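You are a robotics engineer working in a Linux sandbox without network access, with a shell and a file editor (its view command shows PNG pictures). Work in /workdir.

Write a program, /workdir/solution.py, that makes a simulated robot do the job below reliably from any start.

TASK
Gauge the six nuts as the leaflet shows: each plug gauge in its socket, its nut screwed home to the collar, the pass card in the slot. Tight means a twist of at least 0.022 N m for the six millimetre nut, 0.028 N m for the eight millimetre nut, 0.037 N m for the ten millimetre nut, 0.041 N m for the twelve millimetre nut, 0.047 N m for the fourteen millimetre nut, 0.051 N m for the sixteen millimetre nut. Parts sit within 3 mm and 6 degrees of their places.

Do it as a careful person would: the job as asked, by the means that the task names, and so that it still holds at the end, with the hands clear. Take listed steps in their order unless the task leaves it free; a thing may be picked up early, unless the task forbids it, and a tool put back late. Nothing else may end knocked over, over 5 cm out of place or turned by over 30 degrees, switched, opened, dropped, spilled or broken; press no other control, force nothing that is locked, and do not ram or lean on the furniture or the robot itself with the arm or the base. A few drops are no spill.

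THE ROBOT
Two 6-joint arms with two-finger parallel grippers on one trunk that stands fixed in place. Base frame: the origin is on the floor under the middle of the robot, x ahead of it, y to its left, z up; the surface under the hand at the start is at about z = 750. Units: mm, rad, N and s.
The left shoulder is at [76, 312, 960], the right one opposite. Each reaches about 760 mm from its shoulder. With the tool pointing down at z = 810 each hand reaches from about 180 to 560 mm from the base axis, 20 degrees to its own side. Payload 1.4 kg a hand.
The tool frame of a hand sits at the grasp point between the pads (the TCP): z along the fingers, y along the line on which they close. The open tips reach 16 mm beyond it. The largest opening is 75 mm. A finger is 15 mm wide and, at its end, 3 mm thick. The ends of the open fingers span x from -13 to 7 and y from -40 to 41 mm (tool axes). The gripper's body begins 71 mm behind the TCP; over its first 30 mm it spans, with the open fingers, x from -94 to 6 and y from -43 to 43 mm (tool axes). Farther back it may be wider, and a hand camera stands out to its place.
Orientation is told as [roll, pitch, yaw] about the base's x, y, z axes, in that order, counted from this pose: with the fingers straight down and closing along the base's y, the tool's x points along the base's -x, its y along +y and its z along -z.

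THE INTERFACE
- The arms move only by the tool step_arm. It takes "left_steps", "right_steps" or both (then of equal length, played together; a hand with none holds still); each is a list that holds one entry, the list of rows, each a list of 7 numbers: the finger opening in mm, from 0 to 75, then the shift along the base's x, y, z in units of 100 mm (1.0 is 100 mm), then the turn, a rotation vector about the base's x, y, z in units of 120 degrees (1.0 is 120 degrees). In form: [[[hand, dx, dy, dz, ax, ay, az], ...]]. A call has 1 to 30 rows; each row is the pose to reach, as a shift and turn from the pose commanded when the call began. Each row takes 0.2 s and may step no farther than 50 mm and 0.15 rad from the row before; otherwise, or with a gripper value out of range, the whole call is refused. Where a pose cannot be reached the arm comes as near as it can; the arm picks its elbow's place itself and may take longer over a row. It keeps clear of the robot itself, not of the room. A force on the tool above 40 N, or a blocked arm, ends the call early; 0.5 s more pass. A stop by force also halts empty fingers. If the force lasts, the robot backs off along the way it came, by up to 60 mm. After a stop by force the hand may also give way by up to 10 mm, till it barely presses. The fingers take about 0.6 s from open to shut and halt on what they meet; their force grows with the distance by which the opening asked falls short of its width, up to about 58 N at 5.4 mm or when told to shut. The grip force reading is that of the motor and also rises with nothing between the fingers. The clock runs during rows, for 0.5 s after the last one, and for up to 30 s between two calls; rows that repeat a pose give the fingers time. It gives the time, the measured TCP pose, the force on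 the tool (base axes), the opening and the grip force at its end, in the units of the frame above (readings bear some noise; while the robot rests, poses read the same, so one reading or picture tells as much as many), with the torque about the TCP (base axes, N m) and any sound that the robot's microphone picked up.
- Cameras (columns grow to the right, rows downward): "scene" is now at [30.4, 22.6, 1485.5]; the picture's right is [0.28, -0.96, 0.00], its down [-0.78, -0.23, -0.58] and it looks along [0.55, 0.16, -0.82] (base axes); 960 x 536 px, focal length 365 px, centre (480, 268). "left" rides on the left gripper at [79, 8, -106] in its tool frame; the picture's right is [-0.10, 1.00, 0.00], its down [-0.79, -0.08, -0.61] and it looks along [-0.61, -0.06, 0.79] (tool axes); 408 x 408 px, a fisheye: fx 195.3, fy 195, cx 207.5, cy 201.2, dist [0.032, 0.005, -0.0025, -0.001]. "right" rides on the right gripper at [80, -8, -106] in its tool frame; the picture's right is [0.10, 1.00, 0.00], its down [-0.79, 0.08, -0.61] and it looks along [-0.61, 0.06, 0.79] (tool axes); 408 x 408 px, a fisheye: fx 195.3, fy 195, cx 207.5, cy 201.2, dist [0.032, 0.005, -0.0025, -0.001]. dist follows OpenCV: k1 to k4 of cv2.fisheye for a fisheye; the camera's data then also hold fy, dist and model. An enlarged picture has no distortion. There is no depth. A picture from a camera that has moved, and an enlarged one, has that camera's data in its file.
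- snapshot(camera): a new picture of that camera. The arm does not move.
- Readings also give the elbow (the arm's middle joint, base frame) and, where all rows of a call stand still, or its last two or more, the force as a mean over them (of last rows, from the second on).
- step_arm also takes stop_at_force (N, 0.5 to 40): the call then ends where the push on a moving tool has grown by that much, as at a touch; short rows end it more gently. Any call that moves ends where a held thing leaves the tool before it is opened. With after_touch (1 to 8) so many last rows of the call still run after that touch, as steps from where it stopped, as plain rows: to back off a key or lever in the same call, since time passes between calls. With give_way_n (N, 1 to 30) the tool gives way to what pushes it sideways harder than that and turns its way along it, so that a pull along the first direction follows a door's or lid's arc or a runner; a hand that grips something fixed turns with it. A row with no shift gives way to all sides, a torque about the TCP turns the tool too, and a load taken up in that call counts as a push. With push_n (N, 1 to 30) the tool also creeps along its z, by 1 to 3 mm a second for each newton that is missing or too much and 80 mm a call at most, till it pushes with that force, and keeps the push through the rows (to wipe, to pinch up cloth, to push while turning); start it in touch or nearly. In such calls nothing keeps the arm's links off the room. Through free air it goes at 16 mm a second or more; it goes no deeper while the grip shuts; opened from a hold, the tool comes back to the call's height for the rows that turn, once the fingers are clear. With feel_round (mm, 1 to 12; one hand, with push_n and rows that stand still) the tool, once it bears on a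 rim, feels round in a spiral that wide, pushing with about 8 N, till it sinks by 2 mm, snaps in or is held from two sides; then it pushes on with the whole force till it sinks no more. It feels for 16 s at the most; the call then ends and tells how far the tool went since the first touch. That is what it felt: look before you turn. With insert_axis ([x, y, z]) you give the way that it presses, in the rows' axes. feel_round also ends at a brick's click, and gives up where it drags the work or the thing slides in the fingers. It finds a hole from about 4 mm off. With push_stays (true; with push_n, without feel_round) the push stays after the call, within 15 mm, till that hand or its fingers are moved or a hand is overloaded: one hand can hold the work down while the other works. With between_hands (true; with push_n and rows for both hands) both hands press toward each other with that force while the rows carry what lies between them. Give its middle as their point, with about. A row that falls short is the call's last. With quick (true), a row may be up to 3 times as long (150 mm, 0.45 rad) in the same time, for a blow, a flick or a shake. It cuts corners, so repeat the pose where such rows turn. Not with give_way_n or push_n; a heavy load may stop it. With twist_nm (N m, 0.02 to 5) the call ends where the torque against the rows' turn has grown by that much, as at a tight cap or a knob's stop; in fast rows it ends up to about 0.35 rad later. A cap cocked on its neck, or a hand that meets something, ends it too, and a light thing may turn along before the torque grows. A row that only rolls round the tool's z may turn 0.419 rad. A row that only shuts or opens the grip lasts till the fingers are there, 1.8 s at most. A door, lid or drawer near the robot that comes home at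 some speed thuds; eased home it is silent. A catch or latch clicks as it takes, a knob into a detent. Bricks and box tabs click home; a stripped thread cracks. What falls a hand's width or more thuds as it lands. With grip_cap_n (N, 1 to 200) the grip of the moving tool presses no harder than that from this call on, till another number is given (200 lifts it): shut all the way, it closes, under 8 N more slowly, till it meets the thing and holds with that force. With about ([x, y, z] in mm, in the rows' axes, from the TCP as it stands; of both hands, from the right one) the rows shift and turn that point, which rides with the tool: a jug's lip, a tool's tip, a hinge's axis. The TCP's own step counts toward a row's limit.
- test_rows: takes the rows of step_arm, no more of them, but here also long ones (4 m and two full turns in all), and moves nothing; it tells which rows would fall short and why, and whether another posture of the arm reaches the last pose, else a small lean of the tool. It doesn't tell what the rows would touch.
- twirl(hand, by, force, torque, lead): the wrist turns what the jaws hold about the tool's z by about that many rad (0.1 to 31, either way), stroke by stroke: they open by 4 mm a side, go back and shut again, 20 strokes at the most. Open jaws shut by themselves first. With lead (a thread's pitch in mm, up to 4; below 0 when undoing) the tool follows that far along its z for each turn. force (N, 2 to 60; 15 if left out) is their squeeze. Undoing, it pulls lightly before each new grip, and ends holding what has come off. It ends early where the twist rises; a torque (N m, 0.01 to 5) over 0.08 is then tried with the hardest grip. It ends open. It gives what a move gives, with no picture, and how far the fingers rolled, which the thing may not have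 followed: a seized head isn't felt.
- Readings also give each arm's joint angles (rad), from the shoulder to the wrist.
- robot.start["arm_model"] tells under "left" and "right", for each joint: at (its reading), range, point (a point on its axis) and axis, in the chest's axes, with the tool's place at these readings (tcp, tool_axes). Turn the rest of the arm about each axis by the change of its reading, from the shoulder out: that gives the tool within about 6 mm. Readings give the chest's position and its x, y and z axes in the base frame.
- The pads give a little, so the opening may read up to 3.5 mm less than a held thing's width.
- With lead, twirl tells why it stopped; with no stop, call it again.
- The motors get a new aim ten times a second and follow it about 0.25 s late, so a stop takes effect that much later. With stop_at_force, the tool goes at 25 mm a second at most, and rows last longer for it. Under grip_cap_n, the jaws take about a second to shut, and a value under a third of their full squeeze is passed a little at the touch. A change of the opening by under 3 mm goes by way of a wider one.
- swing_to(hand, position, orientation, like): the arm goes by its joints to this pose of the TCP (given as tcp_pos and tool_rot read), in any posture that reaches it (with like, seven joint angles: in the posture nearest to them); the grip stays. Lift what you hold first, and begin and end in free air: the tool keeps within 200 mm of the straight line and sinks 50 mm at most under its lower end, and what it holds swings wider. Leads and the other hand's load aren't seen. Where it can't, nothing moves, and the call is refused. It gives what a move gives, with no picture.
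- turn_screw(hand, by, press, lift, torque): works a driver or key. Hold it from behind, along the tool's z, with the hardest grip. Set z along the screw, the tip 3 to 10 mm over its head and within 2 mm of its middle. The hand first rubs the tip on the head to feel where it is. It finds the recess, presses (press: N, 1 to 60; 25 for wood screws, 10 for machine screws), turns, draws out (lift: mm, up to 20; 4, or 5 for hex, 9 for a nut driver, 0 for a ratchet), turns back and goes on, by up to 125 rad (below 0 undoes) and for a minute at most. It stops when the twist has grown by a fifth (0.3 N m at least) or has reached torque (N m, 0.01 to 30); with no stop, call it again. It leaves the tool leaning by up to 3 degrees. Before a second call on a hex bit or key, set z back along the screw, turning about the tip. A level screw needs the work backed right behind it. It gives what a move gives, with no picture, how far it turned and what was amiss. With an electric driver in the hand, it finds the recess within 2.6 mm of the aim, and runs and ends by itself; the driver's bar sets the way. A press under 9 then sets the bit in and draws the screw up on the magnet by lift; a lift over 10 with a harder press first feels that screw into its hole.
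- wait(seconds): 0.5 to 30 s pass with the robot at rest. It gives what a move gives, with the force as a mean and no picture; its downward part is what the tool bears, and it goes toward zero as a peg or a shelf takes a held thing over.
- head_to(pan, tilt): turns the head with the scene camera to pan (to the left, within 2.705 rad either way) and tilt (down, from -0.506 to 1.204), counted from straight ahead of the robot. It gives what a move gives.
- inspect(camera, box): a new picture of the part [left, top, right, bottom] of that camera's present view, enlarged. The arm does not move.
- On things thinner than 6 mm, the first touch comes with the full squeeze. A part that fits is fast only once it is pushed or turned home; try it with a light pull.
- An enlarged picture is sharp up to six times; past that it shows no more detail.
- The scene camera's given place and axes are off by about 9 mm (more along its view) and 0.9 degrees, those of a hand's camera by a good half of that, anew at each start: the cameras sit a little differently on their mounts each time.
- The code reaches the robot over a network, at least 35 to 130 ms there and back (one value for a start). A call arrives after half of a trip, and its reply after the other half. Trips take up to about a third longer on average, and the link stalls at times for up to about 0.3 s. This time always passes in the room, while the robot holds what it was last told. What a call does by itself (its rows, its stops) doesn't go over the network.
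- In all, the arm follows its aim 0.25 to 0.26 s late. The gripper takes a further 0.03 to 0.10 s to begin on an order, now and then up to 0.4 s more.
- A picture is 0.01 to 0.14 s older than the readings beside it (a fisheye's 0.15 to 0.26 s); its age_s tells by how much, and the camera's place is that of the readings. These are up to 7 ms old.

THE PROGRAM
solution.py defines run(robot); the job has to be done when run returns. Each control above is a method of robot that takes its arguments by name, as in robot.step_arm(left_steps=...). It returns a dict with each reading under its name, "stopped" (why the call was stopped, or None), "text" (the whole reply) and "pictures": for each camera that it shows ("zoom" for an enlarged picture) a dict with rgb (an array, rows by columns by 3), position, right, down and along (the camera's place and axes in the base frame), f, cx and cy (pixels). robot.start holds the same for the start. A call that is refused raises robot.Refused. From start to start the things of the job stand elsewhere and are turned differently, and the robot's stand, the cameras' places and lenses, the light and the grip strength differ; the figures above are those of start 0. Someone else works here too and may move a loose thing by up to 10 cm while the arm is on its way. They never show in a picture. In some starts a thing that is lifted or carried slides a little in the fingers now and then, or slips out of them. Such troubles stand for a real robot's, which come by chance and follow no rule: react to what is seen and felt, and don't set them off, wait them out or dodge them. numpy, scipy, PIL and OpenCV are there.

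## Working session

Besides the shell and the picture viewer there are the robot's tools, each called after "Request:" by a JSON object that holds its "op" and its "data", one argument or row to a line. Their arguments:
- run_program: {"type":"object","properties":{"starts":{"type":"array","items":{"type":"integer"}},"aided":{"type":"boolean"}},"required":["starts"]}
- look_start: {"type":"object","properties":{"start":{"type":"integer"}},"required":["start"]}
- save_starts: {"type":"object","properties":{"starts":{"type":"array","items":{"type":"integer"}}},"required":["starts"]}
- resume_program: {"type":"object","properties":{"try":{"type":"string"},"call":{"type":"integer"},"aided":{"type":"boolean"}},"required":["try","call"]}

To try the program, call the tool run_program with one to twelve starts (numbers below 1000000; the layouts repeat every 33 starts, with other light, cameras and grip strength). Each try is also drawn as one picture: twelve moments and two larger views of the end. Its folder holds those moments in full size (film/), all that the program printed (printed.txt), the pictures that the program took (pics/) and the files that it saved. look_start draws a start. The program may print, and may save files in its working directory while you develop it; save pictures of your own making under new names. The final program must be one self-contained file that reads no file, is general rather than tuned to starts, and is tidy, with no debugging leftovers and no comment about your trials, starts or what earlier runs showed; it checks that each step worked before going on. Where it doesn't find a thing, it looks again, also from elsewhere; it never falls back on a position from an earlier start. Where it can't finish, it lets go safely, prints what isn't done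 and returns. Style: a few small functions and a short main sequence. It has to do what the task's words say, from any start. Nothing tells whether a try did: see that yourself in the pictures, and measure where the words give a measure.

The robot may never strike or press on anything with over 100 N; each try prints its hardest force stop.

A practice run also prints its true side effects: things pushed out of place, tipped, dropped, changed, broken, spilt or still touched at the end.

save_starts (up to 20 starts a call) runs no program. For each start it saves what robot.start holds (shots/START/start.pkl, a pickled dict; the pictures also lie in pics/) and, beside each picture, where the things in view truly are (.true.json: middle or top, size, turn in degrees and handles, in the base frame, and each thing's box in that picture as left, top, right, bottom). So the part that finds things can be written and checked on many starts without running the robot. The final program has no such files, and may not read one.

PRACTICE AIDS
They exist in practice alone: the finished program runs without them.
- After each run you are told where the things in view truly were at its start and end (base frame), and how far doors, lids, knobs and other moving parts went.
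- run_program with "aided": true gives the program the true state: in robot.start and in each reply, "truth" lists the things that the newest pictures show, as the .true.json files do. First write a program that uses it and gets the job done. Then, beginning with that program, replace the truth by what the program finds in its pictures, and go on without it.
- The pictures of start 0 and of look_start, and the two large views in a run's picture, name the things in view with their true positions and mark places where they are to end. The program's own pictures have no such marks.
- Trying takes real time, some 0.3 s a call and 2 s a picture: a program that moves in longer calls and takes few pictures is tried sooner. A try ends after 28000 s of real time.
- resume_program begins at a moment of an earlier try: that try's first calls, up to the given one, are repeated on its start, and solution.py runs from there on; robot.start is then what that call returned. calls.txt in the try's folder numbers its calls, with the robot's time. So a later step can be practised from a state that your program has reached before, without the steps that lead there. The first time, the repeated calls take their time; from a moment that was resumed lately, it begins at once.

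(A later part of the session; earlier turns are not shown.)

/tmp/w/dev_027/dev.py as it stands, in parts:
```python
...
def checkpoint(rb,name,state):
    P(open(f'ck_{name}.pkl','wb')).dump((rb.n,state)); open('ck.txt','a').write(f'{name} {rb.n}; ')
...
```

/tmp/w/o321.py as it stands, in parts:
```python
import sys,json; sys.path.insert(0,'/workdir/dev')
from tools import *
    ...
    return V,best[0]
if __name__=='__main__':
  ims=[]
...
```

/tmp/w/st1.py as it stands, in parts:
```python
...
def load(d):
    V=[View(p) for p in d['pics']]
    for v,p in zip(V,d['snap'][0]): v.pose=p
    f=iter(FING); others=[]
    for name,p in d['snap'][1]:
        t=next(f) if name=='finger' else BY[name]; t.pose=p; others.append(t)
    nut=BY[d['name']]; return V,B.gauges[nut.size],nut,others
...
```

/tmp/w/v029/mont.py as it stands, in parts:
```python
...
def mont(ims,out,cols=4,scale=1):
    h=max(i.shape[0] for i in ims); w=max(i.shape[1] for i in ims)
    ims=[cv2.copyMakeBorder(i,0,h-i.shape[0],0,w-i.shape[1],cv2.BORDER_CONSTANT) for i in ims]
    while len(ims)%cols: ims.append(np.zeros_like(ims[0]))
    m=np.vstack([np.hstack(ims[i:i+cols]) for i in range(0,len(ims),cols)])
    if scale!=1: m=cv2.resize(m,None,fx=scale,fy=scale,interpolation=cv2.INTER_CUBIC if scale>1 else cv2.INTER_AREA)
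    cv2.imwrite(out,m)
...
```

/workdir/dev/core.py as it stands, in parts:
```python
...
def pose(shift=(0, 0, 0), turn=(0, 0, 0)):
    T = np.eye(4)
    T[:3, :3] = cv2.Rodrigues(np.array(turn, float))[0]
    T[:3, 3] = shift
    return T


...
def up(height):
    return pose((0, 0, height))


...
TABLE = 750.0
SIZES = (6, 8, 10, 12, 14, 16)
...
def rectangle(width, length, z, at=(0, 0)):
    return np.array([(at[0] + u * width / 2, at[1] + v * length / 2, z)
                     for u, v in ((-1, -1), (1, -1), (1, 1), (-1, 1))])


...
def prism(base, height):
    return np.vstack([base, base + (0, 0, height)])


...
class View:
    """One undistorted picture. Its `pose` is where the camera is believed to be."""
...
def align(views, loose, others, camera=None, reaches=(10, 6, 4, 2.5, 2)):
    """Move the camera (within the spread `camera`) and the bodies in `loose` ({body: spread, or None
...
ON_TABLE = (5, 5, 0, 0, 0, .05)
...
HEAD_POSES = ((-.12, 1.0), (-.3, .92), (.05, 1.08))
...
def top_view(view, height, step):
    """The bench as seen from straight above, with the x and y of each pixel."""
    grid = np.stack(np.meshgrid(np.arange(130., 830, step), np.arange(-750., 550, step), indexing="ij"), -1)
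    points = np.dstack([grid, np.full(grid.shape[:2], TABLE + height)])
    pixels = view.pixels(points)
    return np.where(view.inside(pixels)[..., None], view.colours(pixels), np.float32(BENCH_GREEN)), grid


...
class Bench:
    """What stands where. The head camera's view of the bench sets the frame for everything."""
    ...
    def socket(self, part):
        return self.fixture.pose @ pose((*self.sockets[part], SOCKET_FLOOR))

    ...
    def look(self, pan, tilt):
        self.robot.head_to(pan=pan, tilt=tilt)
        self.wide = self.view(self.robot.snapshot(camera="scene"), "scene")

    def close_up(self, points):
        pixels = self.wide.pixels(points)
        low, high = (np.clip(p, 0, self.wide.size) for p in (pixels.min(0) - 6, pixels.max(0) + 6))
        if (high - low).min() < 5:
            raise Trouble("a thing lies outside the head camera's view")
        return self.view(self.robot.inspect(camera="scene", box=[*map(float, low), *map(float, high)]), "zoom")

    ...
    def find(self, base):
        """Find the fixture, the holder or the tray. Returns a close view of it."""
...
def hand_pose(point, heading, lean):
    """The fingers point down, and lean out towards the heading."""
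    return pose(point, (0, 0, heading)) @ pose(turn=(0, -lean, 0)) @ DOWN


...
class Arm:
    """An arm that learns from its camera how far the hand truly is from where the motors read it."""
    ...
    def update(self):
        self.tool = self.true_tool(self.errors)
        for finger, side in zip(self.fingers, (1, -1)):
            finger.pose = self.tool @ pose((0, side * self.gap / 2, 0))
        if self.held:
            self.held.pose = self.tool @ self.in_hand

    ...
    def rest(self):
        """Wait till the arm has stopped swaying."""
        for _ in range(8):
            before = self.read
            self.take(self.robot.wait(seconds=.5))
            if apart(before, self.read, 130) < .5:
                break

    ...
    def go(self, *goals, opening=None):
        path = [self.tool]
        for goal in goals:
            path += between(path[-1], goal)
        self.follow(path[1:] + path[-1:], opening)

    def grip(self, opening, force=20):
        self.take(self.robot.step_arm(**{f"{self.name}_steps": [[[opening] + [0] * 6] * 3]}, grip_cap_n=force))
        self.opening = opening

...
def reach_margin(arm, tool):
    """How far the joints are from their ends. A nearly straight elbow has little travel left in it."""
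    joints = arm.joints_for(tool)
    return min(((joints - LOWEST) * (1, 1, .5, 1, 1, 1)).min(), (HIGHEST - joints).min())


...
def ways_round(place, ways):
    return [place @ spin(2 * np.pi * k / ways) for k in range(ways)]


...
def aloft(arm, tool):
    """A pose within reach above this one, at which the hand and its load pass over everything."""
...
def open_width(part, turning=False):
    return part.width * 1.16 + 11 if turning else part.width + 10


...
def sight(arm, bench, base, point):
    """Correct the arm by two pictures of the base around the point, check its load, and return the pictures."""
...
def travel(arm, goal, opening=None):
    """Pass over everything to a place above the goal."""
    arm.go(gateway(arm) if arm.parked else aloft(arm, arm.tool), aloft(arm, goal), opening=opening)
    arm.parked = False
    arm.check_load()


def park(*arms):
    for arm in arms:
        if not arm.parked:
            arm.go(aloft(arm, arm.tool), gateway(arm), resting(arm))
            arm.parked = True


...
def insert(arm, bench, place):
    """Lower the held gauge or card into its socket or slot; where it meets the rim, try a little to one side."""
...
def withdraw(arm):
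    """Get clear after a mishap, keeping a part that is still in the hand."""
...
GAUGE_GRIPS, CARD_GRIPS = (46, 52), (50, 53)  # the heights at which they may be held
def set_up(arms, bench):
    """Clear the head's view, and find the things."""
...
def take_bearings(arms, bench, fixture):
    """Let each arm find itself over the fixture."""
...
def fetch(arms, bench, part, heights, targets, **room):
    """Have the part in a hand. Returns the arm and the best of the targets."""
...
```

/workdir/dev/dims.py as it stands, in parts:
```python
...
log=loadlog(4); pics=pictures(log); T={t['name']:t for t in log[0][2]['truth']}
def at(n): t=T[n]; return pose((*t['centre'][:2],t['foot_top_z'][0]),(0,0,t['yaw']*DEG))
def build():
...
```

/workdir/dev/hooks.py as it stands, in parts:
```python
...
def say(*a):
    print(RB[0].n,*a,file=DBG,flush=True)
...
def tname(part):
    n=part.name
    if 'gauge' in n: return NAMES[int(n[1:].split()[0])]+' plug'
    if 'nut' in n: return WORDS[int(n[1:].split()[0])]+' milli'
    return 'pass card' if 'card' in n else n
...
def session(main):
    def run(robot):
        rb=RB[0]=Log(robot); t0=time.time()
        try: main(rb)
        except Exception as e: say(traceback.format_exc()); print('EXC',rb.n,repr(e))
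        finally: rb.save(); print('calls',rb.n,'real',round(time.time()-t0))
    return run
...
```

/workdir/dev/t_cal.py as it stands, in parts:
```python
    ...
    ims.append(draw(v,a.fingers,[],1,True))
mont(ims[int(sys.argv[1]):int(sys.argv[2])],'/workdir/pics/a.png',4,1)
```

```bash
cd /tmp/w; cat o321.py | head -40; ls -la scenes.pkl; cat plan_all.py | head -40; cat > lay_all.py <<'E'
import sys,os,json,glob; sys.path.insert(0,'/workdir/dev')
from tools import *
def pic(D,n,kind=None):
    f=glob.glob(f'{D}/pics/{n:03d}_{kind or "*"}.png')[0]; j=json.load(open(f[:-4]+'.json')); j['rgb']=cv2.imread(f)[...,::-1].copy(); return j
if __name__=='__main__':
    ims=[]
    for st in list(range(297,330)):
        D=sorted(glob.glob(f'/workdir/runs/0[23]*_start{st}'))[-1]
        n=int(os.path.basename(sorted(glob.glob(D+'/pics/*_scene.png'))[1])[:3])
        v=View(pic(D,n)); im,g=top_view(v,0,2.5); im=im[::-1,::-1,::-1].clip(0,255).astype(np.uint8).copy()
        cv2.putText(im,f'{st} L{st%33}',(2,14),0,.5,(0,255,255),1); ims.append(im)
    mont(ims[:18],'/workdir/pics/a.png',3); mont(ims[18:],'/workdir/pics/b.png',3)
E
python3 lay_all.py
```

```text
import sys,json; sys.path.insert(0,'/workdir/dev')
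from tools import *
from PIL import Image
def pic(D,n):
    j=json.load(open(f'/workdir/runs/{D}/pics/{n:03d}_zoom.json')); j['rgb']=np.array(Image.open(f'/workdir/runs/{D}/pics/{n:03d}_zoom.png').convert('RGB')); return View(j)
def world(x,y,nuts=SIZES):
    b=Bench(None); b.fixture.pose=pose((x+22,y-80,750),(0,0,-90*DEG))
    for s,g in b.gauges.items(): g.pose=b.socket(g); b.fitted.append(g)
    for s in nuts:
        n=b.nuts[s]; n.pose=pose(apply(b.gauges[s].pose,(0,0,68))); b.fitted.append(n)
    return b
def views(D,a,b,base=None):
    base=base or b.fixture
    V=[pic(D,a),pic(D,a+1)]
    for v in V: v.on_hand=inv(V[0].pose)@v.pose
    T=V[0].pose; best=None; things=[t for t in b.things if t.pose is not None]
    for k in range(8):
        V[0].pose=T
        mv=search(V[0],[t for t in b.group(base) if t.pose is not None],things,T@up(130),np.repeat((10,.04),3),(9,5,3,2))
        seen,q=locate(V,b,base,things,inv(mv)@T)
        if best is None or q>best[0]: best=q,seen
        if q>.85: break
    for v in V: v.pose=best[1]@v.on_hand
    return V,best[0]
if __name__=='__main__':
  ims=[]
  for a in (1492,1516,1532,1540):
    b=world(416,140); V,q=views('030_start321',a,b); g=b.gauges[10]; g0=g.pose; print(a,'fix q',round(q,2))
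    for d in (-8,-6,-3,0,3,6,8):
        g.pose=g0@spin(d*DEG); q=refit(V,g,b.things,IN_SOCKET); v=vec(inv(g0)@g.pose); q2=refit(V,g,b.things,IN_SOCKET); print('  ',d,round(q,2),v,round(q2,2),vec(inv(g0)@g.pose)[5],agreement(V,g,b.things)[1])
    ims.append(np.vstack([cv2.resize(np.uint8(V[1].image[...,::-1]),(450,450)),cv2.resize(draw(V[1],[g],b.things,1.5),(450,450))]))
  cv2.imwrite('/tmp/w/a.png',np.hstack(ims))
-rw-r--r-- 1 agent agent 109671964 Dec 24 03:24 scenes.pkl
import sys; sys.path.insert(0,'/workdir/dev')
from dev import *
class RB: pass
def report(A,b,part,heights,T,sweep=(0,),mate=None):
    o=grip_options(A,b,part,heights,T,sweep,mate)
    if not o: return None,'%s:NONE'%part.name[:4]
    _,a,g,s,t=o[0]; things=b.obstacles(part,mate)
    tools=[t@spin(x)@g for x in sweep]
    el=min(a.joints_for(x)[2] for x in tools+[s@g])
    cl=min([clearance(a,x,open_width(part,len(sweep)>1),things) for x in tools]+[clearance(a,s@g,open_width(part),things)])
    return t,'%s:%s%2.0f e%.2f c%2.0f'%(part.name[:4].replace(' ',''),a.name[0],np.arctan2(g[0,2],-g[2,2])/DEG,el,cl)
def plan(b,A):
    out=[]
    for s in GAUGE_ORDER:
        g=b.gauges[s]; t,x=report(A,b,g,(46,52),ways_round(b.socket(g),6)); out.append(x); b.take(g); g.pose=b.socket(g); b.fitted.append(g)
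    for s in NUT_ORDER:
        n=b.nuts[s]; g=b.gauges[s]; h=max(.6*n.length,15); T=ways_round(g.pose@up(COLLAR_TOP),24)
        t,x=report(A,b,n,(h,h+3,h+6),T,(-SWEEP,0,SWEEP),g); out.append(x); b.take(n); n.pose=T[0]; b.fitted.append(n)
    t,x=report(A,b,b.card,CARD_GRIPS,slot_places(A[1],b)); out.append(x)
    if t is None: out.append('giving %.0f'%ease(A[0],b.card,GIVING,[b.card.pose],b.obstacles(b.card))[0])
    return out
if __name__=='__main__':
  pass
  for run in (20,25):
    for d in sorted(glob.glob(f'/workdir/runs/{run:03d}_start*')):
        st=int(d.split('start')[1])
        if st==54: continue
        b,A=restore(RB(),run,'M16ga',st)
        print(st%33,b.fixture.pose[:2,3].round(),' '.join(plan(b,A)),flush=True)
```

View /workdir/pics/a.png

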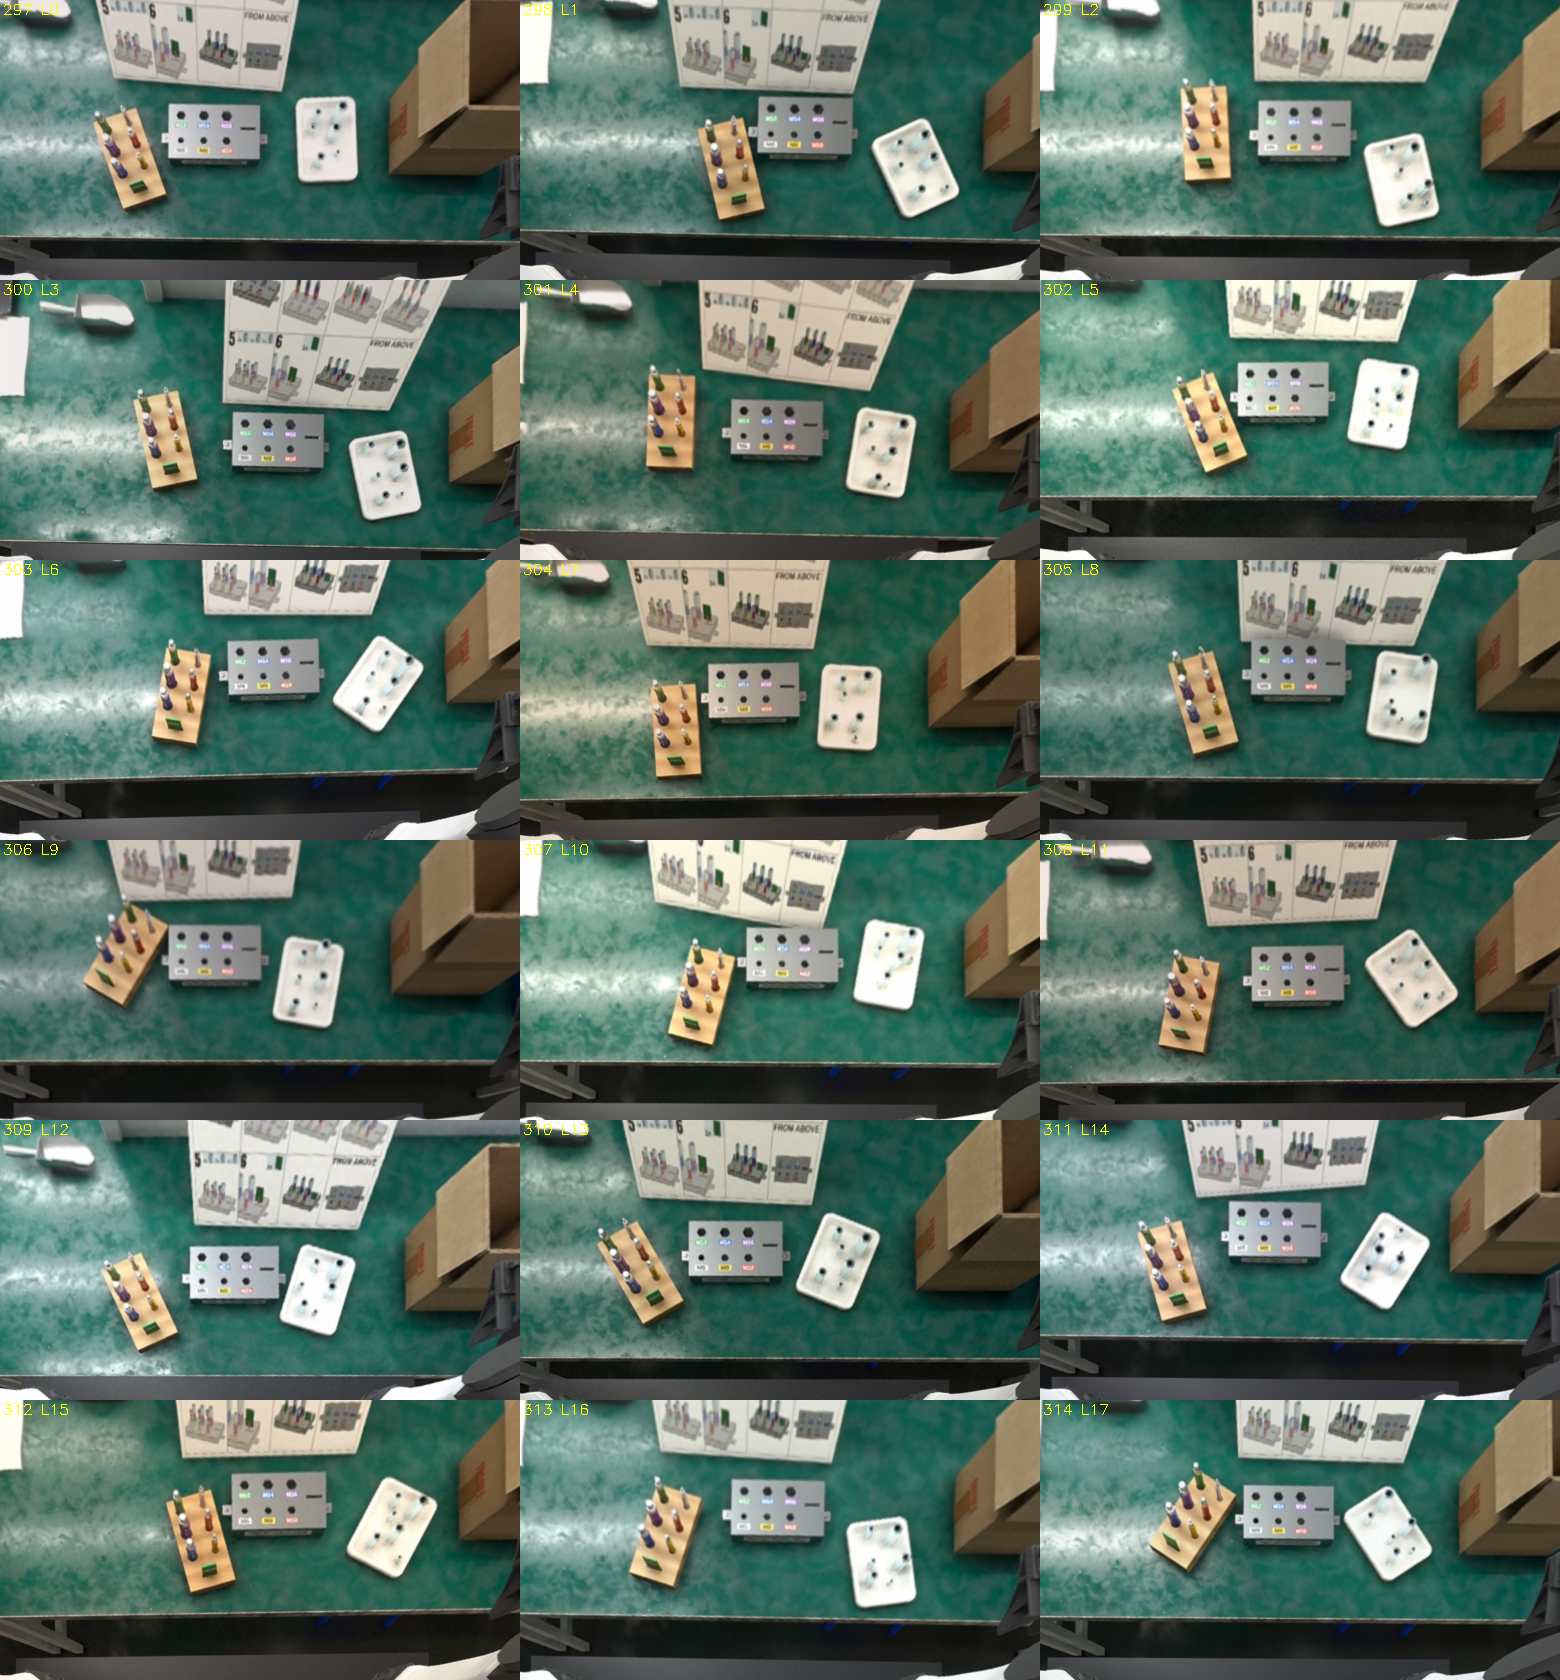

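```bash
cd /workdir/dev; cat > h_drop.py <<'E'
"""Practice harness: lets parts fall, to collect pictures of them."""
import hooks
from hooks import *
def let_fall(arms,bench,part,R):
    if part in bench.holes: arm,_=fetch(arms,bench,part,GAUGE_GRIPS,[part.pose]+ways_round(bench.socket(part),6))
    else:
        h=max(.6*part.length,15); arm,_=fetch(arms,bench,part,(h,h+3,h+6),ways_round(part.pose,6))
    top=up(-R.uniform(0,40))@aloft(arm,arm.tool)
    top=pose(top[:3,3]+np.r_[R.normal(size=2)*5,0],np.r_[R.normal(size=2)*R.choice([.05,.15,.25]),0])@pose(-top[:3,3])@top
    arm.go(top); arm.grip(open_width(part)); arm.rest()
    part.pose,part.pivot,arm.held=None,0,None
    park(arm); return arm
def record(rb,arms,bench,tag,parts):
    bench.look(*HEAD_POSES[0]); out=dict(wide=bench.wide,truth=rb.truth,parts=[p.name for p in parts],hand={})
    views=[bench.find(base) for base in (bench.holder,bench.tray)]
    align(views,dict.fromkeys((bench.holder,bench.tray),ON_TABLE),bench.things)
    out['views']=views
    for part in parts:
        t=[t for t in out['truth'] if t['name'].startswith(tname(part))]
        say('FELL',part.name,t); print(part.name,[(x['centre'],x['yaw'],x.get('tilt'),x['foot_top_z']) for x in t])
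        if not t: continue
        c=np.array(t[0]['centre']); arm=arms[int(c[1]<0)]; V=[]
        out['hand'][part.name+' head']=bench.close_up(c+prism(rectangle(240,240,-20),40))
        toward=c-(60,300*arm.side,c[2]); b=np.arctan2(toward[1],toward[0])
        for turn,lean,high in ((0,0.1,130),(1.0,-.3,120)):
            try:
                goal=hand_pose((c[0],c[1],TABLE+high),b+turn*-arm.side,lean)
                if reach_margin(arm,goal)<.05: continue
                travel(arm,goal,40); arm.go(goal)
                V.append(sight(arm,bench,bench.holder if part in bench.holes else bench.tray,c))
            except Trouble as e: say('record',e)
        out['hand'][part.name]=V; park(arm)
    checkpoint(rb,tag,(bench,arms,out))
def main(rb):
    R=np.random.default_rng(int(abs(rb.start['left_tcp_pos'][0]*100+rb.start['right_tcp_pos'][1]*1000)))
    bench,arms=Bench(rb),[Arm(rb,'left'),Arm(rb,'right')]
    set_up(arms,bench); take_bearings(arms,bench,bench.fixture)
    checkpoint(rb,'survey',(bench,arms))
    G,N=R.permutation(SIZES),R.permutation(SIZES); parts=[]
    for k in range(2):
        for part in (bench.gauges[G[k]],bench.nuts[N[k]]):
            try: let_fall(arms,bench,part,R); parts.append(part)
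            except Trouble as e:
                say('let_fall',e)
                for arm in arms: withdraw(arm)
        record(rb,arms,bench,f'drop{k}',parts[-2:])
E
cat > pack.py <<'E'
"""Packs core and the logging hooks into one self-contained development solution."""
import sys
out=['import sys, types','SOURCES = {}']
extra=sys.argv[1:]
for m in ('core','mont','tools','dev','hooks',*extra):
    s=open(f'/workdir/dev/{m}.py').read().replace("sys.path.insert(0,'/workdir/dev')","pass")
    out.append(f'SOURCES[{m!r}] = {s!r}')
out.append('''for name, source in SOURCES.items():
    module = sys.modules[name] = types.ModuleType(name)
    exec(compile(source, name, "exec"), module.__dict__)
import core, hooks
hooks.PICS[0] = False
run = hooks.session(%s)
'''%(f'sys.modules[{extra[-1]!r}].main' if extra else 'core.run'))
open('/workdir/solution.py','w').write('\n'.join(out))
E
sed -i 's/^import hooks$/import hooks/' h_drop.py
python3 - <<'E'
import re
s=open('/workdir/dev/hooks.py').read()
if 'globals().update' not in s:
    s+="\nglobals().update({k:v for k,v in vars(core).items() if callable(v) and k!='print'})\n"
    open('/workdir/dev/hooks.py','w').write(s)
E
cp -r /workdir/dev /tmp/w/dev_031; python3 pack.py h_drop; cd /tmp/w; python3 -c "
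import sys; sys.path.insert(0,'/workdir'); import solution; print(solution.run)"
```

```text
<function session.<locals>.run at 0x7f57decba700>
```

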